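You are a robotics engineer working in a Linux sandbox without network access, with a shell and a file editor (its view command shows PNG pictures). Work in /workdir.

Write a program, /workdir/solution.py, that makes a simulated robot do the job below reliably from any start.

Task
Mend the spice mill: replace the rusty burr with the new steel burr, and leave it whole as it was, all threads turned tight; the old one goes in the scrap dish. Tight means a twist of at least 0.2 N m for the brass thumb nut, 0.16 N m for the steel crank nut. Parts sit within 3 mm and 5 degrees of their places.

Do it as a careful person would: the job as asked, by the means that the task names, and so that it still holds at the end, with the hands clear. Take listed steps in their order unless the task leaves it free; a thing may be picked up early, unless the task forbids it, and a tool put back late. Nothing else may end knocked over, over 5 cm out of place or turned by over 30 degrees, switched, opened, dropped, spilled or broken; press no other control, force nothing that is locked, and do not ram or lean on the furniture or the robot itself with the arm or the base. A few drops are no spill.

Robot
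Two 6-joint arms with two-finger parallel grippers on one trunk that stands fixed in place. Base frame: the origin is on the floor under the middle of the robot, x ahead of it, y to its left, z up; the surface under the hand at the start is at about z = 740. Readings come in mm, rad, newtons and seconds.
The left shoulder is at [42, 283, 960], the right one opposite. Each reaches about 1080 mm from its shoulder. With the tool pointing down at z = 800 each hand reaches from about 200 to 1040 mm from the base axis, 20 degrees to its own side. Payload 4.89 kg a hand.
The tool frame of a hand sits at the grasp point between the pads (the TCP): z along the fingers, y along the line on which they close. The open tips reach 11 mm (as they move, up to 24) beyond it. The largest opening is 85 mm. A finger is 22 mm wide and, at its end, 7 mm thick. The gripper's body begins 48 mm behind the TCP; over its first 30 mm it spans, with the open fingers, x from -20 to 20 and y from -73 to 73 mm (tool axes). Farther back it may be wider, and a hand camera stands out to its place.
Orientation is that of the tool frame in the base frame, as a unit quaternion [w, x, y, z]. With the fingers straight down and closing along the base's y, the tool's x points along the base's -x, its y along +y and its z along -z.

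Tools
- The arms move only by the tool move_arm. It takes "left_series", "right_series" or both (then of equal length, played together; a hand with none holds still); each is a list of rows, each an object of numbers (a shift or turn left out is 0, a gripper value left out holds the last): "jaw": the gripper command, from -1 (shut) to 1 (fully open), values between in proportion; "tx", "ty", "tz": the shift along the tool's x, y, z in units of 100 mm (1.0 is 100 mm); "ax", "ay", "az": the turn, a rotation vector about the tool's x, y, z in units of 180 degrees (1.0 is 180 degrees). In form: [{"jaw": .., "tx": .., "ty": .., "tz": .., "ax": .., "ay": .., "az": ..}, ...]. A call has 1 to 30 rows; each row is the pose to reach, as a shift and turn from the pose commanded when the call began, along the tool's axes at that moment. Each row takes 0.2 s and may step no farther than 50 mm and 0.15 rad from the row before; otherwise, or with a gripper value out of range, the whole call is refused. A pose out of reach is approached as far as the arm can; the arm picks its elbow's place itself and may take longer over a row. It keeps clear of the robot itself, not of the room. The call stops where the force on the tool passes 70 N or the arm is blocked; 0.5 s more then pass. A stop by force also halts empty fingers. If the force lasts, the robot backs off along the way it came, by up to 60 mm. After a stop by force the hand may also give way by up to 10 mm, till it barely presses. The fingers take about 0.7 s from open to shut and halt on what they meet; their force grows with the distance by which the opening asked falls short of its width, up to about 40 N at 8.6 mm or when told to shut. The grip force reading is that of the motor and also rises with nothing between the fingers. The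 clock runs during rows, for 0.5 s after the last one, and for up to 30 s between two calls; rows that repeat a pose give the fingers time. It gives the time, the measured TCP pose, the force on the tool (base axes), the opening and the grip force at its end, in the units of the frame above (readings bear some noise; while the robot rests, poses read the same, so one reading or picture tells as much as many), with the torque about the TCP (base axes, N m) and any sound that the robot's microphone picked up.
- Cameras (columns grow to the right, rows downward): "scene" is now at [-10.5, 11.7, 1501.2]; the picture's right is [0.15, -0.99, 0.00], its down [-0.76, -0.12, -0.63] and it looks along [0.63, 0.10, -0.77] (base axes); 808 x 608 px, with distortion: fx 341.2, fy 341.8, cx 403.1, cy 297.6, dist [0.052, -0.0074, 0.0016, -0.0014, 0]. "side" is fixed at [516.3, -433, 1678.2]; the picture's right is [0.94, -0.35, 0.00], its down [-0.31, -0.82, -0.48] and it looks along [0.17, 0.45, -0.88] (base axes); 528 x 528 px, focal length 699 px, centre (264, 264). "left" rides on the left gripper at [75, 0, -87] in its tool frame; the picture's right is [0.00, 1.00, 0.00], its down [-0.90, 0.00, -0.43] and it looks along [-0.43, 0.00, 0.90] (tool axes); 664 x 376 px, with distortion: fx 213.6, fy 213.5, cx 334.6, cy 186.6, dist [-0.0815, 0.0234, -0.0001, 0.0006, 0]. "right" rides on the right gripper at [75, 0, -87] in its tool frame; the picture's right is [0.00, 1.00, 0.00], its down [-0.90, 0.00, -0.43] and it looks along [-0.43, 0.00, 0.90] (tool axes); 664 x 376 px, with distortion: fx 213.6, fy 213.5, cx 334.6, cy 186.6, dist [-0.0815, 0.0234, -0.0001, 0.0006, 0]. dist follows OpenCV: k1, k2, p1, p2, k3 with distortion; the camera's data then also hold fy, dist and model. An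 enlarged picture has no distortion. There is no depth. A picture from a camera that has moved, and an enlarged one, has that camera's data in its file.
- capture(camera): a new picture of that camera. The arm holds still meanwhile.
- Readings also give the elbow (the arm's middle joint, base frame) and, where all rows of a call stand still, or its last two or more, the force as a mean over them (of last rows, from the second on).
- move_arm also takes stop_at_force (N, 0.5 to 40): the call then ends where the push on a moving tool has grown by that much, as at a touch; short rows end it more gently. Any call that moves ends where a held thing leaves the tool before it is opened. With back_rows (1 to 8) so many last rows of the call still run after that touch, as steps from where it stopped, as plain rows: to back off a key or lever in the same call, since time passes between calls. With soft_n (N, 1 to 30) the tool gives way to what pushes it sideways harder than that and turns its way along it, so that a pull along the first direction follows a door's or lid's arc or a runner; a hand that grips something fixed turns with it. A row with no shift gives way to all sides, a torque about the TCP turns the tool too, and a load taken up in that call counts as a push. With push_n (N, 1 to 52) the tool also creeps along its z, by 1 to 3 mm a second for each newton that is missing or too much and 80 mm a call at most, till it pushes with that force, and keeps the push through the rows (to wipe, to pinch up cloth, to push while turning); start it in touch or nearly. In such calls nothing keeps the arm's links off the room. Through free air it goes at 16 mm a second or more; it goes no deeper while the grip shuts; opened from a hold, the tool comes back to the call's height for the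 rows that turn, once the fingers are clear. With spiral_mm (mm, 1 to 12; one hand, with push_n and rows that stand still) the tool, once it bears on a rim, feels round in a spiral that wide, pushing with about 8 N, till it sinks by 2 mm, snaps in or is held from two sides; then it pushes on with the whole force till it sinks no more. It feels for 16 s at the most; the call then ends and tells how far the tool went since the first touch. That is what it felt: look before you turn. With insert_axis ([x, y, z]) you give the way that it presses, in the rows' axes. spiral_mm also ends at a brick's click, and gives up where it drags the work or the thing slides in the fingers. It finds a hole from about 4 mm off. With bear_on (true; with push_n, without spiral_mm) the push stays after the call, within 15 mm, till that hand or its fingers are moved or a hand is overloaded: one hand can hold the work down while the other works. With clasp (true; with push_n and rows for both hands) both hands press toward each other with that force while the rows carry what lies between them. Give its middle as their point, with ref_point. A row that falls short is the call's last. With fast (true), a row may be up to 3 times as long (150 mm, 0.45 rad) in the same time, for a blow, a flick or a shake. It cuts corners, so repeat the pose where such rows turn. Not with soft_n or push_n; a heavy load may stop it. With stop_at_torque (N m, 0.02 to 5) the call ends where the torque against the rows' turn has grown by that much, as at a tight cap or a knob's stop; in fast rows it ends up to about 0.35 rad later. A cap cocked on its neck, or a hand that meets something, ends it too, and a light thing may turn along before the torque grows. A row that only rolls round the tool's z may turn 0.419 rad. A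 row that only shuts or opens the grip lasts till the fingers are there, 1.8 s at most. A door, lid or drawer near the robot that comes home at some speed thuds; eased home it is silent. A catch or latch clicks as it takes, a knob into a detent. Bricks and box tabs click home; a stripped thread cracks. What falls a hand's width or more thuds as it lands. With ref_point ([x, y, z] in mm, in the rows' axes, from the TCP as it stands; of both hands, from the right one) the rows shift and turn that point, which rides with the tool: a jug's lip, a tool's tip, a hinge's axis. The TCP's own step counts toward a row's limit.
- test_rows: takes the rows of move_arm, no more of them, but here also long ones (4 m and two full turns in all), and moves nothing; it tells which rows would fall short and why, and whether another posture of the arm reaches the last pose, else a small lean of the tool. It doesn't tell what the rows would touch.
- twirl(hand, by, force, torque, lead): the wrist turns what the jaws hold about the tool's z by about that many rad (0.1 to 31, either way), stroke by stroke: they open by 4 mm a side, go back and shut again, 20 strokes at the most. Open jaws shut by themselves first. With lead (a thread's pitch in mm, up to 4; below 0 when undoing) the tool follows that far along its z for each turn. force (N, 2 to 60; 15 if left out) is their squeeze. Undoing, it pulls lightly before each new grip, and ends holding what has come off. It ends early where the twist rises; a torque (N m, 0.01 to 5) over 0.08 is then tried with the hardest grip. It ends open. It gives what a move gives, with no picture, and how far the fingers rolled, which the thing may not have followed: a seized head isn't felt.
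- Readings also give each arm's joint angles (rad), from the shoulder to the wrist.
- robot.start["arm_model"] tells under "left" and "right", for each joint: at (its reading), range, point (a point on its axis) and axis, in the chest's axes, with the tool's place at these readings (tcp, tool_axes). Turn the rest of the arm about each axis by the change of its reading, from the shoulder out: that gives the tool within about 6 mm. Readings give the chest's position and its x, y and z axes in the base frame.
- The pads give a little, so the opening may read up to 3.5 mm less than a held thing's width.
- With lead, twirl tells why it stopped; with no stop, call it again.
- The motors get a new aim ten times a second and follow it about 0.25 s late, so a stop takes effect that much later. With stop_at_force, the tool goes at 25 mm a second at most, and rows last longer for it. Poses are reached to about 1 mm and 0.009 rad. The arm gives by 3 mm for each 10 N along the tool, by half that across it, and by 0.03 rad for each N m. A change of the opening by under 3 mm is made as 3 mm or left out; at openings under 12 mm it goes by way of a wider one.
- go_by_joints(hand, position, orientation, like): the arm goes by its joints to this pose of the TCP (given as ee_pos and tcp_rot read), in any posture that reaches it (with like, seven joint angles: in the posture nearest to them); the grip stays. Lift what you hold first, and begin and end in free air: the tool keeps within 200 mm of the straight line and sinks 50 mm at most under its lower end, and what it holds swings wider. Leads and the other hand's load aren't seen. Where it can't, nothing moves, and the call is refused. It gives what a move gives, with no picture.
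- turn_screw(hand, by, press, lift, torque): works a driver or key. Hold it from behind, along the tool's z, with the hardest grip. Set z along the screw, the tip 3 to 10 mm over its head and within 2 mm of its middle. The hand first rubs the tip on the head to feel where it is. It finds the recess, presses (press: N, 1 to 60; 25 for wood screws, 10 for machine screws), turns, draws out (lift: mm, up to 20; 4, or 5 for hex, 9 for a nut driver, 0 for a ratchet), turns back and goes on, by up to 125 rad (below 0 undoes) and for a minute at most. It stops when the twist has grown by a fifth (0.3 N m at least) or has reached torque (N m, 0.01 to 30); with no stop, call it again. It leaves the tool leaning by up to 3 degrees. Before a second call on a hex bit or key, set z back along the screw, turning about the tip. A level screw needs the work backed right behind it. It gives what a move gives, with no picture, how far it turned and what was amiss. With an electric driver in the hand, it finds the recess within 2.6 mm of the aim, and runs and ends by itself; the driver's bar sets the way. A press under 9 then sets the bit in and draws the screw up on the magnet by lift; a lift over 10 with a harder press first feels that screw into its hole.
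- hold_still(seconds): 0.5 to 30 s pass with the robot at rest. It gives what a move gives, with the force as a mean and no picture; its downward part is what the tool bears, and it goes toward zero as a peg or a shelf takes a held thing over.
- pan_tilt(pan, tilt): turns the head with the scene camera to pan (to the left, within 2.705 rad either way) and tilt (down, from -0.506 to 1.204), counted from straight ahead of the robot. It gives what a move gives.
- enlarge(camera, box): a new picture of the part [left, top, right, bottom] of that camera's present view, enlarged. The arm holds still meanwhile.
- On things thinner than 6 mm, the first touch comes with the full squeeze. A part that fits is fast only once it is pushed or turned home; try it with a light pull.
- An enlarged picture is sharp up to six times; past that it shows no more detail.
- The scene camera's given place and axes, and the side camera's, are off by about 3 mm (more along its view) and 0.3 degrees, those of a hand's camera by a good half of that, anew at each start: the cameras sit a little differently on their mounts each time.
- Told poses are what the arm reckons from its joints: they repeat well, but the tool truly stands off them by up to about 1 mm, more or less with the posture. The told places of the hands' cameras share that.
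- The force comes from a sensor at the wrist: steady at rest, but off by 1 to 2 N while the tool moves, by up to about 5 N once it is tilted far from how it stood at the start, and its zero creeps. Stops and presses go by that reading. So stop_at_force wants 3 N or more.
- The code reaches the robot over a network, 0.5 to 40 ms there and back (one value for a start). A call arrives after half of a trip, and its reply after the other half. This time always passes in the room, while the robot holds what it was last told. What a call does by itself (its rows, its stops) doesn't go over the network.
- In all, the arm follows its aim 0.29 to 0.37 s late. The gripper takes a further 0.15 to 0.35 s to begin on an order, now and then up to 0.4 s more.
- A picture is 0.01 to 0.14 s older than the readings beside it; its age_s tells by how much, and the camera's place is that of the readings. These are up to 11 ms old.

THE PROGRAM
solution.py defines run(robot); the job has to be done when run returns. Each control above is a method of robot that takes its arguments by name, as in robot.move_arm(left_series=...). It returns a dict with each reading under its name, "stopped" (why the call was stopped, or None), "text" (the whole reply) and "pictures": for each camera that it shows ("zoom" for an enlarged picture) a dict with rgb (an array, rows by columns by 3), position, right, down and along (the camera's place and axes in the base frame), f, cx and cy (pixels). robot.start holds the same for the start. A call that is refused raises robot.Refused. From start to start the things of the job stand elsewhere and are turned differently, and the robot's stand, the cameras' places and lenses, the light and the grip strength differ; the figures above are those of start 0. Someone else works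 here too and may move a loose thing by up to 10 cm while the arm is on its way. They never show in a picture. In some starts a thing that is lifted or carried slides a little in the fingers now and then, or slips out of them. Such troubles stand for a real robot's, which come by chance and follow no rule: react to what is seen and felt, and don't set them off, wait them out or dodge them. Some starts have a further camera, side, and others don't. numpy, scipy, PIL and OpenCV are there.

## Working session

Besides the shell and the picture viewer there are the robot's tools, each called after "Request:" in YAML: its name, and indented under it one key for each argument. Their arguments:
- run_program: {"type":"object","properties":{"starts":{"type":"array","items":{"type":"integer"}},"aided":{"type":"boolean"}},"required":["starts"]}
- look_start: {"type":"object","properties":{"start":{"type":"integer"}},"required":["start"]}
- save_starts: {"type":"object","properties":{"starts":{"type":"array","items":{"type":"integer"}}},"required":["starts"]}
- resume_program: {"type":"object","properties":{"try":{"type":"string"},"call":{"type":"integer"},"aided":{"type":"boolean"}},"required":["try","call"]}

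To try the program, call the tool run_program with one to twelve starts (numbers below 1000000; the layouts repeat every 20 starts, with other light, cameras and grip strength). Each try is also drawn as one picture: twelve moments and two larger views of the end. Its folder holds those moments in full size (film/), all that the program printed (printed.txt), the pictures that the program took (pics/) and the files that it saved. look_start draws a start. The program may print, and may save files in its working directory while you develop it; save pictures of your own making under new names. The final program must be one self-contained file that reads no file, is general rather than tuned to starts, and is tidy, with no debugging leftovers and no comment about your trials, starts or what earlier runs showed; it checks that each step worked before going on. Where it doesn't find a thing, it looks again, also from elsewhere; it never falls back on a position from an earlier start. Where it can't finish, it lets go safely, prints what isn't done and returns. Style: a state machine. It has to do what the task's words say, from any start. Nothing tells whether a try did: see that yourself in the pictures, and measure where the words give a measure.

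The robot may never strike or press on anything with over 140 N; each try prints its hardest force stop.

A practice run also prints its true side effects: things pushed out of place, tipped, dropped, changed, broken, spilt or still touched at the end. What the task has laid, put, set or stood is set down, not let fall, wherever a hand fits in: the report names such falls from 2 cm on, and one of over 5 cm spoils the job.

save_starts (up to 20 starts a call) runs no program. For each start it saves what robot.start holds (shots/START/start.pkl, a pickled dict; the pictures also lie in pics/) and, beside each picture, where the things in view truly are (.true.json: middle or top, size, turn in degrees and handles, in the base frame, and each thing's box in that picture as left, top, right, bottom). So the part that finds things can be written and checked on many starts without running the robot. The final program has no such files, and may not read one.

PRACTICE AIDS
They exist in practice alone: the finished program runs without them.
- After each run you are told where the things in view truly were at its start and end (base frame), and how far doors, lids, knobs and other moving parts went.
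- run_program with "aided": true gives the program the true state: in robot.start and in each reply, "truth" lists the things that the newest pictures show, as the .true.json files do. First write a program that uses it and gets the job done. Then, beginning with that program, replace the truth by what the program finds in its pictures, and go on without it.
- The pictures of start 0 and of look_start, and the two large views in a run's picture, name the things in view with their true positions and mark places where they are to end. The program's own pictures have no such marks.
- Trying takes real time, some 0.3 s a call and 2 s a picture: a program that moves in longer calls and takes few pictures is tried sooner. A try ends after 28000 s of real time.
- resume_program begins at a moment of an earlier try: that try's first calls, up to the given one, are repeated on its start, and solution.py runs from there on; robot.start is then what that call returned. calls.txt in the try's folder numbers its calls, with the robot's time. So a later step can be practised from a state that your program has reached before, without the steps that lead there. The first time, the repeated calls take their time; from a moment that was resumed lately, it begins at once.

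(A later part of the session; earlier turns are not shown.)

```bash
cd /workdir && cat dev/parts/10_geometry.py; cat dev/debug_tail.py; cat dev/lib.py
```

```text
"""Mends the spice mill: takes it apart, swaps the rusty burr for the steel one and builds it up again.

Things are found by fitting the edges of simple solid models to pictures. Poses are 4 x 4 matrices,
in millimetres and radians.
"""

import math
from contextlib import suppress
from dataclasses import dataclass
from enum import Enum, auto
from functools import cached_property
from itertools import islice, product

import cv2
import numpy as np
from scipy import ndimage
from scipy.spatial.transform import Rotation

TABLE_Z = 740.0
UP = np.array([0.0, 0.0, 1.0])


# ---------------------------------------------------------------- poses

def pose(x=0.0, y=0.0, z=0.0, yaw=0.0, pitch=0.0, roll=0.0):
    """A 4 x 4 pose that rolls about x, pitches about y, yaws about z and shifts."""
    result = np.eye(4)
    result[:3, :3] = Rotation.from_euler("ZYX", [yaw, pitch, roll]).as_matrix()
    result[:3, 3] = x, y, z
    return result


def twist(shift, turn):
    """The pose with this shift and this rotation vector."""
    result = pose(*shift)
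    result[:3, :3] = Rotation.from_rotvec(turn).as_matrix()
    return result


def rotation(frame):
    """The same turn without the shift."""
    return twist(np.zeros(3), turn_of(frame))


def raised(frame, height):
    return pose(z=height) @ frame


def turn_of(frame):
    return Rotation.from_matrix(frame[:3, :3]).as_rotvec()


def inverse(frame):
    return np.linalg.inv(frame)


def carry(frame, points):
    return np.asarray(points) @ frame[:3, :3].T + frame[:3, 3]


def yaw_of(frame):
    return math.atan2(frame[1, 0], frame[0, 0])


def tilt_of(frame):
    return math.acos(np.clip(frame[2, 2], -1, 1))


def apart(first, second):
    """Level distance between two poses."""
    return float(np.linalg.norm(first[:2, 3] - second[:2, 3]))


def wrap(angle, period=math.tau):
    return (angle + period / 2) % period - period / 2


def unit(vectors):
    return vectors / np.maximum(np.linalg.norm(vectors, axis=-1, keepdims=True), 1e-9)


def limited(vector, length):
    return vector * min(1.0, length / max(np.linalg.norm(vector), 1e-9))


def spread(length, step, least=1):
    """Evenly spaced fractions of a length, about one for each step."""
    count = max(least, round(length / step))
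    return (np.arange(count) + 0.5) / count


def line(start, end, step):
    """Points along a straight edge, each with the edge's direction."""
    way = np.subtract(end, start)
    points = start + spread(np.linalg.norm(way), step)[:, None] * way
    return np.hstack([points, np.broadcast_to(unit(way), points.shape)])


# ---------------------------------------------------------------- solids

class Solid:
    """A piece of a model. Its weight tells how far its edges can be trusted in a picture."""

    @cached_property
    def points(self):
        """Points all over its edges."""
        return np.vstack([self.edges(1e4 * UP, 7.0), self.edges(np.array([1e4, 0, 0]), 21.0)])[:, :3]


class Block(Solid):
    """A box, given by its spans or half widths."""

    def __init__(self, x, y, z, weight=1.0):
        spans = [(-span, span) if np.isscalar(span) else span for span in (x, y, z)]
        self.low, self.high = np.array(spans, float).T
        self.weight = weight

    def edges(self, eye, step):
        corners = np.array([np.where(side, self.high, self.low) for side in np.ndindex(2, 2, 2)])
        return np.vstack([line(corners[k], corners[k | bit], step)
                          for k in range(8) for bit in (1, 2, 4) if not k & bit])

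    def hides(self, points, rays, lengths):
        rays = np.where(np.abs(rays) < 1e-9, 1e-9, rays)
        near, far = (self.low + 0.2 - points) / rays, (self.high - 0.2 - points) / rays
        enter, leave = np.maximum(np.minimum(near, far).max(1), 0), np.maximum(near, far).min(1)
        return ((self.high - self.low).min() > 0.4) & (enter < leave) & (enter < lengths)

    def distance(self, points):
        outside = np.maximum(self.low - points, points - self.high)
        return np.linalg.norm(np.maximum(outside, 0), axis=1) + np.minimum(outside.max(1), 0)


class Lathe(Solid):
    """A closed profile of (radius, height) corners, turned about z."""

    def __init__(self, *profile, weight=1.0):
        self.start = np.array(profile, float)
        self.way = np.roll(self.start, -1, axis=0) - self.start
        self.normal = unit(self.way[:, ::-1] * [1, -1])
        self.level = (self.normal * self.start).sum(1)
        self.weight = weight

    def edges(self, eye, step):
        found = [np.empty((0, 6))]
        off_axis, bearing = math.hypot(eye[0], eye[1]), math.atan2(eye[1], eye[0])
        for (r, z), (dr, dz), (nr, nz), level in zip(self.start, self.way, self.normal, self.level):
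            if r > 0:
                angle = math.tau * spread(math.tau * r, step, least=8)
                c, s = np.cos(angle), np.sin(angle)
                found.append(np.column_stack([r * c, r * s, 0 * c + z, -s, c, 0 * c]))
            if r + dr + r > 0 and abs(level - nz * eye[2]) < abs(nr) * off_axis:
                half = math.acos((level - nz * eye[2]) / (nr * off_axis))
                for angle in (bearing - half, bearing + half):
                    out = np.array([math.cos(angle), math.sin(angle), 0])
                    found.append(line(r * out + z * UP, (r + dr) * out + (z + dz) * UP, step))
        return np.vstack(found)

    def hides(self, points, rays, lengths):
        (x, y, z), (dx, dy, dz) = points.T[..., None], rays.T[..., None]
        nr, nz = self.normal.T
        rest = self.level - nz * z
        a = nr ** 2 * (dx * dx + dy * dy) - (nz * dz) ** 2
        b = nr ** 2 * (x * dx + y * dy) + rest * nz * dz
        square = b * b - a * (nr ** 2 * (x * x + y * y) - rest ** 2)
        root = np.sqrt(np.maximum(square, 0))
        t = (np.stack([root, -root]) - b) / np.where(np.abs(a) < 1e-9, 1e-9, a)
        dr = np.hypot(x + t * dx, y + t * dy) - self.start[:, 0]
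        dh = z + t * dz - self.start[:, 1]
        along = (dr * self.way[:, 0] + dh * self.way[:, 1]) / (self.way ** 2).sum(1)
        on_face = (np.abs(dr * nr + dh * nz) < 1e-3) & (along >= 0) & (along <= 1)
        return (on_face & (t > 0.5) & (t < lengths[:, None])).any((0, 2))

    def distance(self, points):
        offset = np.column_stack([np.hypot(points[:, 0], points[:, 1]), points[:, 2]])[:, None] - self.start
        along = np.clip((offset * self.way).sum(2) / (self.way ** 2).sum(1), 0, 1)
        return np.linalg.norm(offset - along[..., None] * self.way, axis=2).min(1)


def ring(inner, outer, low, high, weight=1.0):
    return Lathe((inner, low), (outer, low), (outer, high), (inner, high), weight=weight)


def shape(*items):
    """A shape is a list of (solid, pose); a bare solid stands at the origin."""
    return [item if isinstance(item, tuple) else (item, np.eye(4)) for item in items]


def placed(solids, frame):
    return [(solid, frame @ own) for solid, own in solids]


def points_on(solids):
    return np.vstack([carry(own, solid.points) for solid, own in solids])


def lowest(solids):
    return points_on(solids)[:, 2].min()


def distance_to(solids, points):
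    """How far each point is from the nearest solid."""
    gaps = [solid.distance((points - own[:3, 3]) @ own[:3, :3]) for solid, own in solids]
    return np.min(gaps, axis=0) if gaps else np.full(len(points), np.inf)


def gap(first, second, enough=30.0):
    """The least distance between two sets of placed solids, up to what is enough."""
    least = enough
    for solids, others in ((first, second), (second, first)):
        points = points_on(others)
        for solid, own in solids:
            local = (points - own[:3, 3]) @ own[:3, :3]
            near = (local > solid.points.min(0) - enough) & (local < solid.points.max(0) + enough)
            least = solid.distance(local[near.all(1)]).min(initial=least)
    return least


def resting(solids, up=UP):
    """The pose of a shape that lies over the origin on a level top, with this direction of its own up."""
    axis = np.cross(up, UP) if abs(up[2]) < 0.999 else np.array([1.0, 0, 0])
    turned = twist(np.zeros(3), unit(axis) * math.acos(np.clip(unit(np.asarray(up))[2], -1, 1)))
    points = points_on(placed(solids, turned))
    middle = (points.min(0) + points.max(0)) / 2
    return pose(-middle[0], -middle[1], -points[:, 2].min()) @ turned


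def hidden(solids, points, eye):
    """Which points can't be seen from the eye."""
    result = np.zeros(len(points), bool)
    rays, lengths = unit(eye - points), np.linalg.norm(eye - points, axis=1)
    for solid, own in solids:
        rest = ~result
        local = (points[rest] - own[:3, 3]) @ own[:3, :3]
        result[rest] = solid.hides(local, rays[rest] @ own[:3, :3], lengths[rest])
    return result


# ======================= DEBUG TAIL (development only)
import time as _time, pickle as _pickle, traceback as _tb, sys as _sys
np.set_printoptions(suppress=True, linewidth=220, precision=2)
_clock = [0.0]; _n = [0]
import builtins as _b
_out = open('debug.txt', 'w')
def print(*a, **k):
    _b.print(*a, file=_out, flush=True)
    if not str(a[0]).startswith(('   ', '==', 'mount')): _b.print('#%d' % _n[0], *[str(x)[:160] for x in a])
def _show(T): return 'None' if T is None else '(%.1f %.1f %.1f y%.1f t%.1f)' % (*T[:3, 3], math.degrees(yaw_of(T)), math.degrees(tilt_of(T)))
def _name(solids):
    for k in ('MILL','BURR','HOPPER','CRANK','STEEL_NUT','BRASS_NUT','DISH','BOARD','LEAFLET'):
        if solids[0][0] is globals()[k][0][0]: return k
_depth = [0]; _log = []
_fit0, _search0 = fit, search
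def fit(solids, start, views, *a, **k):
    m = _fit0(solids, start, views, *a, **k)
    if not _depth[0]:
        d = m.pose[:3, 3] - start[:3, 3]
        print('   fit', _name(solids), _show(m.pose), 'sup %.2f/%.2f' % (m.support, m.weakest), 'd', d, 'dyaw %.1f' % math.degrees(wrap(yaw_of(m.pose) - yaw_of(start))), 'pics', [getattr(v, 'n', -1) for v in views])
        _log.append((_name(solids), start, m.pose, m.support, [getattr(v, 'n', -1) for v in views], [v.mount.copy() for v in views]))
    return m
def search(solids, rests, views, *a, **k):
    _depth[0] += 1; t = _time.process_time()
    try: ms = _search0(solids, rests, views, *a, **k)
    finally: _depth[0] -= 1
    if not _depth[0]: print('   search', _name(solids), '%.0fs' % (_time.process_time() - t), ['%s %.2f/%.2f' % (_show(m.pose), m.support, m.weakest) for m in ms[:3]], 'pics', [getattr(v, 'n', -1) for v in views])
    return ms
_look0, _play0 = Arm.look, Arm.play
def _look(self, *a, **k):
    v = _look0(self, *a, **k); v.n = _n[0]; _looks[_n[0]] = (self.side, self.at.copy(), self.opening); return v
_is0 = Workplace.has_colour
def _is(self, part, at, views):
    r = _is0(self, part, at, views)
    c = colour_at(views, carry(at, ring(0, 0.3 * part.width, -8, 8).points + part.holds[0].centre))
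    if 'burr' in part.name: print('   colour', part.name, _show(at), None if c is None else c - self.world.table.wood, r)
    return r
Workplace.has_colour = _is
_sp0 = Workplace.search_part
def _sp(self, part, views, *a):
    _depth[0] += 2; t = _time.process_time()
    try: ms = _sp0(self, part, views, *a)
    finally: _depth[0] -= 2
    print('   search_part', '%.0fs' % (_time.process_time() - t), ['%s %.2f/%.2f' % (_show(m.pose), m.support, m.weakest) for m in ms[:3]], 'pics', [getattr(v, 'n', -1) for v in views])
    return ms
Workplace.search_part = _sp
_ex0 = Workplace.examine
def _ex(self, part, guess):
    m = _ex0(self, part, guess); print('   examined', _show(guess), '->', _show(m.pose), '%.2f/%.2f' % (m.support, m.weakest)); return m
Workplace.examine = _ex
_cg0 = Job.choose_grasp
def _cg(self):
    _cg0(self); g = self.grasp; t = self.world.pose_of(self.part) @ g.tool
    print('   grasp', self.arm.side, self.errand.name, _show(t @ DOWN), 'w', g.width, 'rest tilt %.0f' % math.degrees(tilt_of(g.rest)), 'place lean %.0f' % math.degrees(tilt_of(g.rest @ g.tool @ DOWN)))
Job.choose_grasp = _cg
_sh0 = Job.sight_held
def _sh(self, view):
    b = self.part.in_hand; _depth[0] += 1
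    try: r = _sh0(self, view)
    finally: _depth[0] -= 1
    a = self.part.in_hand; c = a @ inverse(b)
    v = View.__new__(View); vars(v).update(vars(view)); v.screens = placed(gripper(self.arm.opening), self.arm.at)
    sup = _fit0(self.part.solids, self.arm.at @ a, [v], 1, (0.05,) * 3 + (0.001,) * 3).support
    print('   held', self.part.name, 'd', a[:3, 3] - b[:3, 3], 'turn', np.degrees(turn_of(c)), 'sup %.2f' % sup, 'pic', view.n, 'SLID' if r else '')
    return r
Job.sight_held = _sh
_looks = {}
_DROP = None; _rng = [None]; _left = [None]
_TRUE = {'steel crank nut': 'steel crank nut', 'brass thumb nut': 'brass thumb nut', 'crank': 'mill crank', 'hopper': 'copper hopper', 'rusty burr': 'rusty burr', 'steel burr': 'steel burr'}
_told = set()
_lo0 = Job.lift_off
def _lo(self, in_hand):
    _left[0] = None
    if _DROP:
        r = _rng[0]; on = apart(self.arm.at, self.world.mill) < 110
        key = (self.part.name, on)
        if r.random() < _DROP.get(self.part.name, _DROP['*']) * (1 if on else _DROP['table']) * (0.3 if key in _told else 1):
            _left[0] = r.uniform(15, 110) if r.random() < _DROP['early'] else r.uniform(110, 520); _told.add(key)
    return _lo0(self, in_hand)
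Job.lift_off = _lo
_hu0 = Workplace.hunt
def _hu(self, part):
    _seen.clear(); _seek[0] = _TRUE[part.name]; t = _clock[0]
    try: return _hu0(self, part)
    finally:
        _seek[0] = None
        print('   HUNT', part.name, '%.0fs' % (_clock[0] - t), 'on mill' if part.on_mill else _show(part.pose), 'middle', None if part.lost else part.middle(self.world.pose_of(part)).round(), 'mill', self.world.mill[:2, 3].round(), 'TRUE', list(_seen))
Workplace.hunt = _hu
_seen = {}; _seek = [None]
def _play(self, rows, end=None, **o):
    if self.holding and _left[0] is not None and not o and 'tx' in rows[0]:
        P = np.array([[0, 0, 0]] + [[r['tx'], r['ty'], r['tz']] for r in rows]) * 100; L = np.cumsum(np.linalg.norm(np.diff(P, axis=0), axis=1))
        if L[-1] > _left[0]:
            k = int(np.argmax(L > _left[0])); _left[0] = None; w = self.holding; self.holding = 0.0
            rows = [dict(r) for r in (rows + [rows[-1]] * 3)[:k + 3]]
            for r in rows[k:]: r['jaw'] = jaw_for(w + 7)
            _play0(self, rows); self.aim = self.at; _play0(self, [{'jaw': -1}])
            print('   DROP after %.0f mm' % L[k], _show(self.at @ DOWN), 'op', self.opening)
            raise Slipped('forced drop')
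        _left[0] -= L[-1]
    try: return _play0(self, rows, end, **o)
    finally:
        if o and 'fast' not in o or end is None or _last[0]['stopped'] or 'tx' not in rows[-1]:
            print('   #%d %.0fs %s' % (_n[0], _clock[0], self.side[0]), 'rows', len(rows), {k[:11]: v for k, v in o.items()} or '', _show(self.at @ DOWN), 'w %.2f' % self.roll_of(self.at), 'F', self.force, 'Tz %.2f' % self.torque[2], 'op', self.opening, (_last[0]['stopped'] or '')[11:75])
Arm.look, Arm.play = _look, _play
_last = [None]
class _Robot:
    def __init__(s, r): s._r = r; s.start = r.start; s.Refused = r.Refused
    def __getattr__(s, k):
        f = getattr(s._r, k)
        def g(**kw):
            _n[0] += 1
            o = f(**kw)
            if _seek[0] and o.get('truth'):
                for t in (o['truth']['things'] if isinstance(o['truth'], dict) else o['truth']):
                    if t['name'] == _seek[0]: _seen[(*[int(x) for x in t['centre']], 'y%d t%d' % (t['yaw'], t['tilt']))] = 1
            if 'clock' in o:
                _clock[0] = o['clock']; _last[0] = o
                for l in o['text'].split('\n'):
                    if any(w in l for w in ('sound', 'thud', 'click', 'crack', 'heard')): print('   SOUND', l[:200])
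            return o
        return g
_job = [None]
for _s in State:
    if hasattr(Job, _s.name.lower()):
        def _w(f, s):
            def g(self):
                print('== %s %s #%d %.0fs cpu %.0f' % (s.name, self.part.name, _n[0], _clock[0], _time.process_time()))
                _snap(self, s)
                if s.name in _STOP: return State.DONE
                try: return f(self)
                except (Setback, Impasse, self.robot.Refused): raise
                except Exception: print('CRASH', _tb.format_exc()[-150:]); _out.write(_tb.format_exc()); raise
            return g
        setattr(Job, _s.name.lower(), _w(getattr(Job, _s.name.lower()), _s))
_states = {}
def _snap(job, s):
    w = job.world
    _states[_n[0], s.name] = _pickle.dumps(dict(
        parts=[dict(seat=p.seat, on_mill=p.on_mill, pose=p.pose, in_hand=p.in_hand, settled=p.settled, lift=p.lift, last_seen=p.last_seen) for p in w.parts], grasp=job.grasp and (job.grasp.tool, vars(job.grasp.hold), job.grasp.rest), errand=job.errand.name,
        world=dict(mill=w.mill, dish=w.dish, board=w.board, leaflet=w.leaflet),
        arms=[dict(mount=a.mount, calibrated=a.calibrated, aim=a.aim, holding=a.holding) for a in job.arms], arm=job.arms.index(job.arm),
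        steps=[(w.parts.index(p), g.name) for p, g in job.steps], part=w.parts.index(job.part), goal=job.goal.name,
        extra={k: v for k, v in vars(job).items() if isinstance(v, (np.ndarray, bool, int, float, str))}))
_STOP = (); _RESUME = None
def run(robot):
    r = _Robot(robot); t = _time.time(); first = None
    if _RESUME:
        d = _pickle.load(open('/workdir/runs/%s/debug.pkl' % _RESUME[0], 'rb'))
        r.start = {**d['start'], **{k: v for k, v in robot.start.items() if k not in ('pictures', 'arm_model')}}
        if 'left_ee_pos' not in robot.start: r.start.update({k: v for k, v in robot.hold_still(seconds=0.5).items() if k != 'pictures'}); _n[0] += 1
    job = Job(r); w = job.world
    if _DROP: _rng[0] = np.random.default_rng([int(r.start['pictures']['scene']['rgb'].sum()), _DROP['seed']])
    if _RESUME:
        st = _pickle.loads(d['states'][_RESUME[1], _RESUME[2]]); _n[0] += _RESUME[1]
        for p, v in zip(w.parts, st['parts']): vars(p).update(v)
        vars(w).update(st['world']); w.table = TableMap.__new__(TableMap); vars(w.table).update(d['table']); w.table.clutter = shape(*[Block(*zip(l, h)) for l, h in w.table.clutter])
        for a, v in zip(job.arms, st['arms']): vars(a).update(v)
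        job.arm = job.arms[st['arm']]; job.steps = [(w.parts[i], Goal[g]) for i, g in st['steps']]
        job.part, job.goal = w.parts[st['part']], Goal[st['goal']]; vars(job).update(st['extra']); job.grasp = st['grasp'] and Grasp(st['grasp'][0], Hold(**st['grasp'][1]), st['grasp'][2]); job.errand = Goal[st['errand']]
        job.survey = lambda: State[_RESUME[3] if len(_RESUME) > 3 else _RESUME[2]]
    try: job.run()
    except Exception: print('CRASH', ); _b.print(_tb.format_exc()[-900:]); _out.write(_tb.format_exc())
    print('mount', [(a.mount[:3, 3], turn_of(a.mount) * 1000) for a in job.arms])
    print('END real %.0fs sim %.0fs' % (_time.time() - t, _clock[0]))
    start = {k: v for k, v in r.start.items() if k != 'truth'}
    _pickle.dump(dict(log=_log, looks=_looks, states=_states, table={**vars(w.table), 'clutter': [(b.low, b.high) for b, _ in w.table.clutter]} if w.table else None, start=start), open('debug.pkl', 'wb'))
import glob, json, pickle, time, sys, os
from PIL import Image
_src=''.join(open(f).read() for f in sorted(glob.glob('/workdir/dev/parts/*.py')))
exec(compile(_src,'src','exec'))
open('/tmp/src.py','w').write(_src)
np.set_printoptions(suppress=True,linewidth=200,precision=2)
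def load(path):
    d=json.load(open(path.replace('.png','.json'))); d['rgb']=np.array(Image.open(path).convert('RGB')); return d
def tool_of(pic):
    C=np.eye(4); C[:3,:3]=np.array([pic['right'],pic['down'],pic['along']]).T; C[:3,3]=pic['position']
    M=np.eye(4); M[:3,:3]=np.array([[0,1,0],unit(np.array([-.9023,0,-.4310])),unit(np.array([-.4310,0,.9023]))]).T; M[:3,3]=75,0,-87
    return C@inverse(M)
def overlay(view,items,scale=1.0,others=(),crop=None):
    im=cv2.resize(view.rgb,None,fx=scale,fy=scale,interpolation=cv2.INTER_CUBIC)
    cols=[(0,255,0),(255,0,255),(0,255,255),(255,0,0),(0,0,255),(255,255,0)]
    for k,sol in enumerate(items):
        P,n,w=outline(sol,view,max(1,4*view.pixel_size(sol[0][1][:3,3])/scale)); P=P[~hidden([*others,*[s for s in view.screens if not any(s[0] is t[0] for t in sol)]],P,view.eye)]
        for u in view.pixels(P):
            if abs(u).max()<3000: cv2.circle(im,tuple(int(round(a*16)) for a in ((u+.5)*scale-.5)),11,cols[k%6],-1,cv2.LINE_AA,4)
    if crop is not None:
        c=(view.pixels(np.array(crop[0],float))*scale).astype(int); h=crop[1]
        im=cv2.copyMakeBorder(im,2*h,2*h,2*h,2*h,cv2.BORDER_CONSTANT); c=np.clip(c,-h,np.array(im.shape[1::-1])-3*h)
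        im=im[c[1]+h:c[1]+3*h,c[0]+h:c[0]+3*h]
    return im
def sheet(ims,out='/workdir/view/a.png',cols=2):
    h=max(i.shape[0] for i in ims); w=max(i.shape[1] for i in ims)
    ims=[cv2.copyMakeBorder(i,0,h-i.shape[0],0,w-i.shape[1],cv2.BORDER_CONSTANT) for i in ims]
    while len(ims)%cols: ims.append(ims[0]*0)
    Image.fromarray(np.vstack([np.hstack(ims[i:i+cols]) for i in range(0,len(ims),cols)])).save(out)
def show(T): return '(%.1f %.1f %.1f yaw %.1f tilt %.1f)'%(*T[:3,3],math.degrees(yaw_of(T)),math.degrees(tilt_of(T)))
def truth(n):
    out={}
    for f in glob.glob(f'/workdir/shots/{n}/pics/*.true.json'):
        for t in json.load(open(f))['things']: out.setdefault(t['name'],t)
    return out
R=math.radians
def dbg(run): return pickle.load(open(f'/workdir/runs/{run}/debug.pkl','rb'))
def pic_path(run,n,d=None):
    d=d or dbg(run); fs=[f for f in sorted(glob.glob(f'/workdir/runs/{run}/pics/*.png'),key=lambda f:int(os.path.basename(f).split('_')[0])) if not os.path.basename(f).startswith('000') and 'scene' not in f]
    return fs[sorted(d['looks']).index(n)]
def view_of(run,n,d=None):
    d=d or dbg(run); side,at,op=d['looks'][n]
    last=pickle.loads(list(d['states'].values())[-1]); mount=last['arms'][side=='right']['mount']
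    return View(load(pic_path(run,n,d)),mount,placed(gripper(op),at))
class FakeRobot:
    def __init__(s,start): s.start=start
    class Refused(Exception): pass
def job_at(run,key=None):
    d=dbg(run); job=Job(FakeRobot(d['start'])); w=job.world
    st=pickle.loads(d['states'][key] if key else list(d['states'].values())[-1])
    for p,v in zip(w.parts,st['parts']): vars(p).update(v)
    vars(w).update(st['world']); w.table=TableMap(View(d['start']['pictures']['scene']),w.mill[:3,3],w.solids()) if 'clutter' not in d['table'] else TableMap.__new__(TableMap)
    if 'clutter' in d['table']: vars(w.table).update(d['table']); w.table.clutter=shape(*[Block(*zip(l,h)) for l,h in w.table.clutter])
    for a,v in zip(job.arms,st['arms']): vars(a).update(v)
    job.part=w.parts[st['part']]; job.goal=Goal[st['goal']]; job.arm=job.arms[st['arm']]
    if st.get('grasp'): job.grasp=Grasp(st['grasp'][0], Hold(**st['grasp'][1]), st['grasp'][2]); job.errand=Goal[st['errand']]
    return job
```

```bash
cd /workdir && cat dev/segf.sh; grep -n "shut to\|stopped\|slipped" runs/029_start27/debug.txt | head; grep -h "stop_at_for" runs/029_start*/debug.txt | head -0; grep -n "UNSCREW" runs/029_start27/debug.txt; grep -n "70\.\|passed 70\|force" runs/029_start33/debug.txt | grep -v stop_at_for | head -5
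```

```text
#!/bin/bash
awk -v a=$2 -v b=$3 '{ if (match($0,/#[0-9]+/)) n=substr($0,RSTART+1,RLENGTH-1)+0; if (n>=a && n<=b) print }' /workdir/runs/$1/debug.txt | grep -v "NEXT_STEP" | sed 's/the force on the tool changed.*/F/; s/(left hand)//; s/(right hand)//; s/stop_at_for/saf/; s/  */ /g' | cut -c1-${4:-170}
88:brass thumb nut: it slipped out of the fingers
314:crank: it slipped out of the fingers
25:== UNSCREW steel crank nut #29 107s cpu 104
70:== UNSCREW brass thumb nut #76 216s cpu 106
108:== UNSCREW brass thumb nut #119 314s cpu 112
129:== UNSCREW brass thumb nut #143 360s cpu 114
67:   grasp left TABLE (355.6 160.1 870.0 y-179.1 t0.0) w 26 rest tilt 0 place lean 0
71:   #78 226s l rows 15  (356.8 158.5 870.5 y136.1 t0.4) w 2.75 F [ 0.5 -2.6 -1.4] Tz -0.01 op 25.5 
72:   #79 230s l rows 15  (357.0 159.5 870.7 y-179.5 t0.3) w -2.76 F [-0.1  0.5 -1.3] Tz 0.00 op 35.3 
95:   grasp left TABLE (381.7 -2.8 870.0 y164.2 t0.0) w 26 rest tilt 0 place lean 0
99:   #108 303s l rows 15  (381.1 -3.2 870.8 y119.7 t0.0) w 2.76 F [ 0.4 -2.8 -1.2] Tz -0.03 op 25.5 
```

```bash
cd /workdir && sed -n 70,128p runs/029_start27/debug.txt | sed 's/the force on the tool changed.*/F/; s/  */ /g' | cut -c1-150; echo; grep -n "SCREW_ON\|stopped\|70 N\|passed" runs/029_start33/debug.txt | cut -c1-200
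```

```text
== UNSCREW brass thumb nut #76 216s cpu 106
 #77 220s l rows 15 (496.8 197.1 870.8 y146.6 t0.3) w 2.76 F [0.2 4.5 1.2] Tz -0.01 op 25.4 
 #78 224s l rows 15 (497.8 195.1 870.9 y-168.9 t0.2) w -2.75 F [ 0.2 -0.5 0.2] Tz 0.02 op 35.1 
 #79 228s l rows 15 (497.5 196.7 871.8 y146.2 t0.2) w 2.75 F [-0.8 2.4 0.8] Tz -0.02 op 26.1 
 #80 232s l rows 15 (498.0 194.9 871.4 y-168.9 t0.1) w -2.75 F [ 0. -0.7 -0.2] Tz 0.01 op 35.5 
 #81 236s l rows 15 (497.8 196.4 872.5 y146.2 t0.1) w 2.75 F [-0.5 3. 0.2] Tz -0.03 op 25.4 
 #82 240s l rows 15 (497.8 194.9 872.6 y-168.9 t0.4) w -2.75 F [ 0.1 -0.2 0.2] Tz -0.01 op 35.1 
 #83 244s l rows 15 (497.9 196.1 873.3 y146.3 t0.1) w 2.75 F [-0.4 2.8 1.1] Tz 0.00 op 26.1 
 #84 248s l rows 15 (497.8 195.1 873.4 y-169.0 t0.2) w -2.75 F [ 0.4 -0.1 -0.4] Tz -0.01 op 34.7 
 #85 253s l rows 15 (497.8 196.2 874.2 y146.3 t0.1) w 2.75 F [-0.3 3.4 1.1] Tz -0.02 op 25.4 
 #86 257s l rows 15 (498.1 195.2 874.3 y-168.9 t0.1) w -2.75 F [ 0.8 -0.5 0.5] Tz 0.00 op 35.1 
 #87 261s l rows 15 (497.9 196.5 874.9 y146.2 t0.0) w 2.75 F [-0.6 2.8 0.7] Tz -0.04 op 26.1 
 #88 265s l rows 15 (497.7 194.9 875.3 y-169.0 t0.0) w -2.75 F [0.2 0.9 0.2] Tz -0.01 op 34.7 
 #89 269s l rows 15 (497.7 195.9 876.3 y146.6 t0.0) w 2.76 F [-0.2 3.2 0.9] Tz 0.01 op 25.4 
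 #90 270s l rows 1 {'stop_at_for': 4.0} (497.8 195.9 877.5 y146.6 t0.1) w 2.76 F [ 0.3 3.8 -0.9] Tz 0.00 op 25.4 
 #91 271s l rows 1 {'stop_at_for': 4.0} (497.8 195.8 880.2 y146.5 t0.1) w 2.76 F [ 0.7 1.2 -0.7] Tz -0.02 op 25.4 row 1 (left hand): F
 #93 276s l rows 15 (497.7 194.9 875.5 y-169.4 t0.3) w -2.76 F [-0.5 0.1 -0.1] Tz 0.00 op 35.1 
 #94 280s l rows 15 (497.9 198.1 875.4 y106.6 t0.6) w 2.06 F [ 1.1 0.8 -0.2] Tz 0.01 op 0.0 row 14 (left hand): the held thing left the tool; the comm
brass thumb nut: it slipped out of the fingers
== RECOVER brass thumb nut #94 280s cpu 106
 #95 282s l rows 1 (498.0 199.7 874.3 y106.5 t0.8) w 2.06 F [ 0.4 6.5 -2.6] Tz -0.10 op 34.3 
== NEXT_STEP brass thumb nut #96 283s cpu 106
== LOCATE brass thumb nut #96 283s cpu 106
 fit MILL (475.6 115.3 740.0 y-14.8 t0.0) sup 0.19/0.17 d [ 0.3 -0.96 0. ] dyaw 0.9 pics [98, 100, 102]
 fit MILL (475.8 115.0 740.0 y-14.7 t0.0) sup 0.19/0.18 d [ 0.25 -0.23 -0. ] dyaw 0.1 pics [98, 100, 102]
 fit MILL (475.6 114.2 740.0 y-14.5 t0.0) sup 0.20/0.18 d [-0.01 -1.04 0. ] dyaw 0.3 pics [98, 100, 102]
 search MILL 4s ['(462.7 91.2 740.0 y-6.6 t0.0) 0.75/0.70', '(462.7 91.2 740.0 y-6.6 t0.0) 0.75/0.70', '(462.6 91.2 740.0 y-96.6 t0.0) 0.53/0.40'] pic
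 fit MILL (463.2 91.2 740.0 y-6.6 t0.0) sup 0.77/0.75 d [0.42 0.03 0. ] dyaw 0.0 pics [110, 112, 114]
 fit BRASS_NUT (472.7 172.9 851.0 y2.1 t0.8) sup 0.72/0.72 d [-0.99 -1.08 0. ] dyaw 2.1 pics [110, 112, 114]
 fit BRASS_NUT (472.7 173.5 850.0 y-4.4 t2.0) sup 0.73/0.70 d [-0.91 -0.42 5.02] dyaw -4.4 pics [110, 112, 114]
 fit BRASS_NUT (472.7 172.5 851.4 y8.5 t1.2) sup 0.71/0.70 d [-0.94 1.56 -5.6 ] dyaw 8.5 pics [110, 112, 114]
 fit BRASS_NUT (472.8 173.0 850.9 y2.1 t0.0) sup 0.73/0.73 d [ 0.2 0.1 -0.12] dyaw -0.0 pics [110, 112, 114]
 HUNT brass thumb nut 24s on mill middle [473. 173. 859.] mill [463. 91.] TRUE []
== NEXT_STEP brass thumb nut #114 307s cpu 112
== APPROACH brass thumb nut #114 307s cpu 112
 grasp left TABLE (472.6 172.9 875.9 y-172.4 t0.0) w 26 rest tilt 0 place lean 0
 fit MILL (463.0 90.8 740.0 y-6.6 t0.0) sup 0.74/0.72 d [-0.16 -0.35 0. ] dyaw -0.0 pics [117]
 #119 314s l rows 8 {'stop_at_for': 6} (472.3 172.2 876.3 y-172.4 t0.2) w -2.75 F [0.2 0.2 0.5] Tz 0.01 op 35.1 
== UNSCREW brass thumb nut #119 314s cpu 112
 #120 317s l rows 14 (472.1 172.3 876.3 y143.2 t0.3) w 2.76 F [ 0.4 -0.5 0.2] Tz 0.01 op 35.1 
 #121 322s l rows 15 (472.2 173.0 875.4 y-172.2 t0.2) w -2.75 F [0.3 1.4 0.3] Tz 0.01 op 26.1 
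 #122 325s l rows 15 (472.3 173.3 876.3 y143.0 t0.3) w 2.76 F [-0.4 2.8 1.2] Tz -0.05 op 26.1 
 #123 326s l rows 1 {'stop_at_for': 4.0} (472.3 173.4 876.3 y143.2 t0.3) w 2.76 F [0.3 0.3 0.3] Tz 0.00 op 25.7 row 1 (left hand): F
 #125 332s l rows 15 (472.4 171.4 875.4 y-172.9 t0.2) w -2.76 F [ 0.2 -0.3 0.5] Tz -0.02 op 35.5 
 #126 336s l rows 15 (472.2 173.0 876.5 y142.6 t0.1) w 2.75 F [0.6 2.7 0.1] Tz 0.01 op 25.4 
 #127 337s l rows 1 {'stop_at_for': 4.0} (472.3 172.7 878.0 y142.6 t0.1) w 2.75 F [ 1.7 2.5 -1.8] Tz -0.01 op 25.4 
 #128 338s l rows 1 {'stop_at_for': 4.0} (472.1 171.6 883.2 y142.6 t0.1) w 2.75 F [-0.3 -0.5 0.1] Tz 0.00 op 25.4 
== SET_DOWN brass thumb nut #129 339s cpu 112
 held brass thumb nut d [0.05 0.87 1.26] turn [ 0.01 0. -0. ] sup 0.86 pic 132 
 #133 346s l rows 8 {'stop_at_for': 4.0} (610.7 239.2 773.2 y78.6 t0.3) w 1.46 F [-0.1 0.1 0.4] Tz 0.01 op 25.4 
 #134 348s l rows 8 {'stop_at_for': 4.0} (610.5 239.1 764.8 y78.6 t0.1) w 1.46 F [ 0.3 -0.8 0.9] Tz 0.00 op 25.4 row 6 (left hand): F
 #135 349s l rows 1 (610.5 239.2 764.8 y78.6 t0.3) w 1.46 F [ 0. -0.9 1. ] Tz 0.00 op 38.2 
 fit BRASS_NUT (609.4 238.5 740.0 y78.6 t0.0) sup 0.79/0.74 d [-0.24 -0.64 0. ] dyaw -0.0 pics [137]
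 fit BRASS_NUT (609.4 238.5 740.0 y78.6 t0.0) sup 0.78/0.72 d [-0.27 -0.64 0. ] dyaw 0.0 pics [137]
== NEXT_STEP brass thumb nut #137 350s cpu 113
== APPROACH brass thumb nut #137 350s cpu 113
 grasp left TABLE (453.5 9.1 870.0 y169.7 t0.0) w 26 rest tilt 0 place lean 0
 fit MILL (462.9 91.7 740.0 y-6.3 t0.0) sup 0.70/0.70 d [-0.1 0.86 -0. ] dyaw 0.3 pics [141]
 #143 360s l rows 8 {'stop_at_for': 6} (454.1 10.1 869.9 y170.0 t0.2) w -2.75 F [-0.3 -0.1 0.6] Tz 0.00 op 35.1 

216:== SCREW_ON brass thumb nut #212 502s cpu 119
263:== SCREW_ON brass thumb nut #259 631s cpu 120
288:   #285 717s l rows 11  (355.9 158.3 869.6 y11.3 t0.2) w 0.58 F [-0.7  0.7 -0.8] Tz -0.02 op 35.3 row 8 (left hand): the force on the tool passed its limit at 70 
329:== SCREW_ON steel crank nut #322 778s cpu 124
```

```bash
cd /workdir && sed -n 216,296p runs/029_start33/debug.txt | sed 's/the force on the tool changed.*/F/; s/  */ /g; s/(left hand)//' | cut -c1-170
```

```text
== SCREW_ON brass thumb nut #212 502s cpu 119
 #213 503s l rows 1 (381.0 -2.6 875.7 y-27.5 t0.2) w 0.19 F [-0.5 0.2 -1.3] Tz -0.01 op 35.3 
 #215 507s l rows 1 (382.5 -2.1 876.5 y119.2 t0.3) w 2.75 F [-2.3 -3. -1.6] Tz 0.01 op 25.1 
 #216 511s l rows 14 {'push_n': 3, 'stop_at_tor': 0.1} (383.1 -2.8 875.2 y164.4 t0.3) w -2.75 F [-1.7 -4.3 2.6] Tz 0.00 op 25.1 
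 #217 515s l rows 15 (383.8 -0.3 873.2 y119.7 t0.1) w 2.75 F [-0.3 0.7 -1.7] Tz -0.01 op 35.7 
 #218 518s l rows 15 {'stop_at_tor': 0.08} (384.1 -3.2 873.0 y18.8 t0.1) w 0.99 F [-2.7 1.4 -0.2] Tz -0.03 op 25.8 row 8 : the torque grew by the amount asked; the comm
 #219 520s l rows 4 (384.8 -3.0 872.9 y71.0 t0.1) w 1.90 F [ 0.4 0.2 -1.3] Tz 0.00 op 35.0 
 #220 525s l rows 18 {'stop_at_tor': 0.30000000000000004} (384.2 -3.7 872.5 y13.4 t0.2) w 0.90 F [-3.1 -3.1 -1.3] Tz 0.04 op 25.1 
 #221 526s l rows 1 (384.1 -3.8 872.5 y13.4 t0.2) w 0.90 F [-0.2 0.7 -1.7] Tz 0.00 op 35.3 
 #222 531s l rows 18 {'stop_at_tor': 0.30000000000000004} (384.8 -5.4 872.3 y-43.7 t0.1) w -0.10 F [-1.4 -5.8 -1.3] Tz 0.03 op 25.1 
 #223 532s l rows 1 (384.9 -5.4 872.3 y-43.7 t0.1) w -0.10 F [-0.2 1.2 -1.5] Tz 0.00 op 35.3 
 #224 537s l rows 18 {'stop_at_tor': 0.24000000000000002} (384.7 -5.2 872.3 y-100.9 t0.4) w -1.10 F [ 0.4 -7. -1.6] Tz 0.00 op 25.1 
 #225 539s l rows 1 (384.7 -5.4 872.3 y-100.9 t0.4) w -1.10 F [-0.6 0. -1.6] Tz 0.00 op 35.3 
 #226 544s l rows 18 {'stop_at_tor': 0.24000000000000002} (384.4 -3.7 872.2 y-158.0 t0.3) w -2.09 F [ 0.8 -3.2 -1.1] Tz 0.01 op 25.1 
 #227 545s l rows 1 (384.3 -2.8 873.3 y-158.6 t0.4) w -2.11 F [ 0.1 0.8 -1.7] Tz -0.01 op 35.0 
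 #228 548s l rows 13 (384.5 -2.8 872.6 y119.7 t0.1) w 2.75 F [-0.3 0.8 -1.8] Tz 0.00 op 35.0 
 #229 554s l rows 15 {'stop_at_tor': 0.08} (384.2 -3.5 872.1 y164.4 t0.3) w -2.75 F [-1.7 -2.7 -1.4] Tz 0.03 op 25.5 
 #230 558s l rows 15 (384.6 -2.5 872.1 y119.7 t0.1) w 2.75 F [-0.2 1.3 -2. ] Tz 0.00 op 35.7 
 #231 562s l rows 15 {'stop_at_tor': 0.08} (383.7 -3.4 871.5 y164.1 t0.2) w -2.75 F [-2.5 -3.6 -1.1] Tz 0.01 op 25.5 
 #232 567s l rows 15 (384.3 -2.7 871.3 y119.8 t0.1) w 2.75 F [-0.7 1. -1.1] Tz -0.01 op 35.0 
 #233 572s l rows 15 {'stop_at_tor': 0.08} (384.4 -3.4 870.6 y164.3 t0.1) w -2.75 F [ 0. -3. -1.4] Tz 0.03 op 25.1 
 #234 576s l rows 15 (384.7 -2.8 870.1 y119.7 t0.1) w 2.75 F [-0.1 0.9 -1.5] Tz -0.01 op 35.3 
 #235 582s l rows 15 {'stop_at_tor': 0.08} (383.8 -3.6 869.2 y164.3 t0.3) w -2.75 F [-1.9 -3.4 -1.3] Tz 0.01 op 25.8 
 #236 586s l rows 15 (384.7 -2.6 868.9 y119.6 t0.2) w 2.75 F [-0.3 0.1 -2.3] Tz 0.00 op 35.0 
 #237 589s l rows 15 {'stop_at_tor': 0.08} (384.9 -3.8 869.1 y-26.2 t0.2) w 0.21 F [-0.2 0.2 -1.7] Tz 0.00 op 25.1 row 10 : the torque grew by the amount asked; the com
 #238 591s l rows 6 (385.4 -3.9 868.8 y71.3 t0.3) w 1.91 F [-0.6 0.2 -1.4] Tz 0.00 op 35.3 
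 #239 598s l rows 18 {'stop_at_tor': 0.30000000000000004} (384.5 -3.7 868.9 y14.3 t0.3) w 0.91 F [-3.2 -0.2 -0.8] Tz 0.07 op 25.5 
 #240 599s l rows 1 (385.3 -3.7 869.3 y14.3 t0.3) w 0.91 F [ 0.1 -0.5 -1.4] Tz -0.01 op 35.3 
 #241 604s l rows 18 {'stop_at_tor': 0.30000000000000004} (385.0 -4.1 869.2 y-43.1 t0.2) w -0.09 F [ 0.4 0.1 -1.5] Tz 0.07 op 25.5 
 #242 605s l rows 1 (385.0 -4.1 869.3 y-43.1 t0.2) w -0.09 F [ 0.1 0. -1.4] Tz 0.01 op 35.7 
 #243 609s l rows 18 {'stop_at_tor': 0.24000000000000002} (384.6 -3.9 869.2 y-71.0 t0.2) w -0.58 F [ 0.7 0.1 -1.4] Tz -0.21 op 25.1 row 10 : the torque grew by the amount
 #244 610s l rows 1 (384.5 -4.0 869.1 y-70.5 t0.2) w -0.56 F [-0.5 -0.1 -1.3] Tz 0.02 op 35.0 
 #245 612s l rows 18 {'stop_at_tor': 0.24000000000000002} (384.5 -3.9 869.2 y-74.2 t0.2) w -0.63 F [ 0.6 0.4 -0.9] Tz -0.23 op 24.7 row 4 : the torque grew by the amount 
 #246 613s l rows 1 (384.5 -3.9 869.2 y-73.7 t0.2) w -0.62 F [ 0. 0. -0.9] Tz 0.01 op 35.0 
== NEXT_STEP brass thumb nut #247 614s cpu 119
== APPROACH brass thumb nut #247 614s cpu 119
 grasp left MILL (520.1 196.2 765.0 y-11.4 t0.0) w 26 rest tilt 0 place lean 0
 fit BRASS_NUT (520.1 196.7 740.0 y101.1 t0.0) sup 0.75/0.71 d [-0.02 0.49 0. ] dyaw -0.0 pics [250]
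 fit BRASS_NUT (520.1 196.7 740.0 y101.1 t0.0) sup 0.75/0.72 d [-0.03 0.49 0. ] dyaw -0.0 pics [250]
 #252 622s l rows 7 {'stop_at_for': 6} (520.1 196.6 764.9 y-11.1 t0.1) w -0.01 F [-0.1 -0.7 -1.1] Tz 0.01 op 40.7 
== PICK brass thumb nut #252 622s cpu 120
 #253 623s l rows 1 (520.1 196.6 764.9 y-11.1 t0.1) w -0.01 F [-0.1 -0.6 -1. ] Tz 0.01 op 25.1 
 #254 624s l rows 1 {'stop_at_for': 8} (519.7 196.6 769.6 y-11.1 t0.1) w -0.01 F [-0.4 0. -3. ] Tz -0.01 op 25.1 
== FIT_IN brass thumb nut #255 625s cpu 120
 held brass thumb nut d [-0.34 1.09 -0.2 ] turn [ 0.01 0.02 -0. ] sup 0.80 pic 257 
 fit MILL (371.0 77.9 740.0 y9.7 t0.0) sup 0.73/0.69 d [ 1.92 -1.59 0. ] dyaw 0.4 pics [257]
 #259 631s l rows 4 {'stop_at_for': 4.0} (356.3 158.2 875.7 y-12.3 t0.2) w 0.17 F [ 0. -0.7 -1.6] Tz -0.02 op 25.1 row 4 : F
== SCREW_ON brass thumb nut #259 631s cpu 120
 #260 632s l rows 1 (356.3 158.2 875.7 y-12.3 t0.2) w 0.17 F [-0.1 -0.5 -1. ] Tz 0.00 op 35.3 
 #262 636s l rows 1 (357.1 158.0 876.2 y136.0 t0.1) w 2.75 F [-2.7 -2.8 -1.5] Tz 0.00 op 25.1 
 #263 640s l rows 14 {'push_n': 3, 'stop_at_tor': 0.1} (357.1 158.1 875.0 y-179.1 t0.0) w -2.75 F [-4.3 -3.7 4.1] Tz 0.02 op 25.1 
 #264 644s l rows 15 (357.4 159.1 873.3 y135.8 t0.1) w 2.75 F [ 0.1 0.1 -1.6] Tz 0.00 op 35.7 
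 #265 650s l rows 15 {'stop_at_tor': 0.08} (357.0 158.3 872.5 y-179.5 t0.2) w -2.75 F [-3.6 -3.9 -0.5] Tz 0.02 op 25.5 
 #266 654s l rows 15 (357.7 158.1 872.3 y135.8 t0.2) w 2.75 F [-0.3 0.7 -1.9] Tz 0.00 op 35.0 
 #267 658s l rows 15 {'stop_at_tor': 0.08} (357.0 158.0 871.7 y-179.4 t0.2) w -2.75 F [-0.1 0.2 -1.9] Tz 0.01 op 25.1 
 #268 662s l rows 15 (357.8 158.7 871.7 y136.0 t0.3) w 2.75 F [-0.2 0.4 -2.1] Tz 0.00 op 35.3 
 #269 667s l rows 15 {'stop_at_tor': 0.08} (357.2 158.2 871.0 y-179.5 t0.3) w -2.75 F [-0.6 -0.1 -1.3] Tz 0.02 op 25.8 
 #270 671s l rows 15 (358.0 158.5 871.1 y136.0 t0.3) w 2.75 F [-0.5 0.1 -1.6] Tz -0.01 op 35.0 
 #271 676s l rows 15 {'stop_at_tor': 0.08} (357.1 158.4 870.1 y-179.7 t0.2) w -2.75 F [-0.5 0.4 -1.5] Tz 0.01 op 25.1 
 #272 680s l rows 15 (357.3 158.9 869.9 y135.6 t0.5) w 2.75 F [-0.5 0.7 -1.4] Tz -0.01 op 35.3 
 #273 685s l rows 15 {'stop_at_tor': 0.08} (357.0 158.1 869.0 y-179.5 t0.2) w -2.75 F [-3. 0.4 -0.5] Tz 0.03 op 25.8 
 #274 689s l rows 15 (357.5 158.8 869.1 y135.6 t0.1) w 2.74 F [-0.4 0.7 -1.6] Tz -0.02 op 35.0 
 #275 692s l rows 15 {'stop_at_tor': 0.08} (356.9 158.4 869.1 y29.5 t0.2) w 0.89 F [ 0. 0.3 -1.7] Tz 0.00 op 25.1 row 7 : the torque grew by the amount asked; the comm
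 #276 694s l rows 4 (357.0 158.4 869.2 y87.2 t0.2) w 1.90 F [ 0.2 0.1 -2.2] Tz -0.02 op 35.3 
 #277 698s l rows 18 {'stop_at_tor': 0.30000000000000004} (356.8 158.5 869.1 y29.8 t0.1) w 0.90 F [-0.4 0.9 -1.4] Tz 0.02 op 25.5 
 #278 700s l rows 1 (356.8 158.5 869.1 y29.8 t0.1) w 0.90 F [-0.1 0.5 -1.6] Tz 0.00 op 35.3 
 #279 704s l rows 18 {'stop_at_tor': 0.30000000000000004} (356.8 158.6 869.1 y-27.4 t0.1) w -0.10 F [ 0.6 0.7 -1.1] Tz -0.01 op 25.5 
 #280 706s l rows 1 (356.8 158.6 869.1 y-27.4 t0.1) w -0.10 F [ 0.3 -0.1 -1.5] Tz -0.02 op 35.3 
 #281 711s l rows 18 {'stop_at_tor': 0.24000000000000002} (356.9 158.7 869.0 y-84.3 t0.2) w -1.09 F [ 0.8 0.4 -2. ] Tz 0.09 op 25.5 
 #282 712s l rows 1 (356.9 158.6 869.0 y-84.7 t0.1) w -1.10 F [ 0.1 0.6 -1.9] Tz -0.01 op 35.3 
 #283 714s l rows 18 {'stop_at_tor': 0.24000000000000002} (356.9 158.6 869.1 y-91.9 t0.2) w -1.22 F [-0.1 0.2 -0.3] Tz -0.10 op 25.1 row 4 : the torque grew by the amount
 #284 715s l rows 1 (356.9 158.6 869.1 y-91.9 t0.2) w -1.22 F [ 0.1 0.2 -0.7] Tz 0.00 op 35.3 
 #285 717s l rows 11 (355.9 158.3 869.6 y11.3 t0.2) w 0.58 F [-0.7 0.7 -0.8] Tz -0.02 op 35.3 row 8 : the force on the tool passed its limit at 70 
 #286 719s l rows 15 {'stop_at_tor': 0.08} (356.0 158.3 869.4 y8.1 t0.2) w 0.52 F [-0.7 0.2 0. ] Tz -0.15 op 25.1 row 3 : the torque grew by the amount asked; the comm
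 #287 721s l rows 5 (355.8 158.2 869.6 y87.6 t0.3) w 1.91 F [ 0.5 0.1 -1.6] Tz 0.00 op 35.7 
 #288 723s l rows 18 {'stop_at_tor': 0.30000000000000004} (356.2 158.3 869.8 y79.3 t0.3) w 1.77 F [-0.4 0.9 -1.8] Tz -0.19 op 25.5 row 5 : the torque grew by the amount a
 #289 724s l rows 1 (356.2 158.2 869.8 y79.8 t0.3) w 1.78 F [-0.2 0.6 -1.9] Tz -0.01 op 35.7 
 #290 726s l rows 18 {'stop_at_tor': 0.30000000000000004} (356.1 158.3 869.6 y78.4 t0.2) w 1.75 F [ 0.3 0.3 -1.1] Tz -0.12 op 25.5 row 4 : the torque grew by the amount a
 #291 727s l rows 1 (356.2 158.2 869.6 y78.4 t0.2) w 1.75 F [-0.5 -0.1 -1.7] Tz -0.03 op 35.3 
== NEXT_STEP brass thumb nut #292 728s cpu 120
== APPROACH crank #292 728s cpu 120
```

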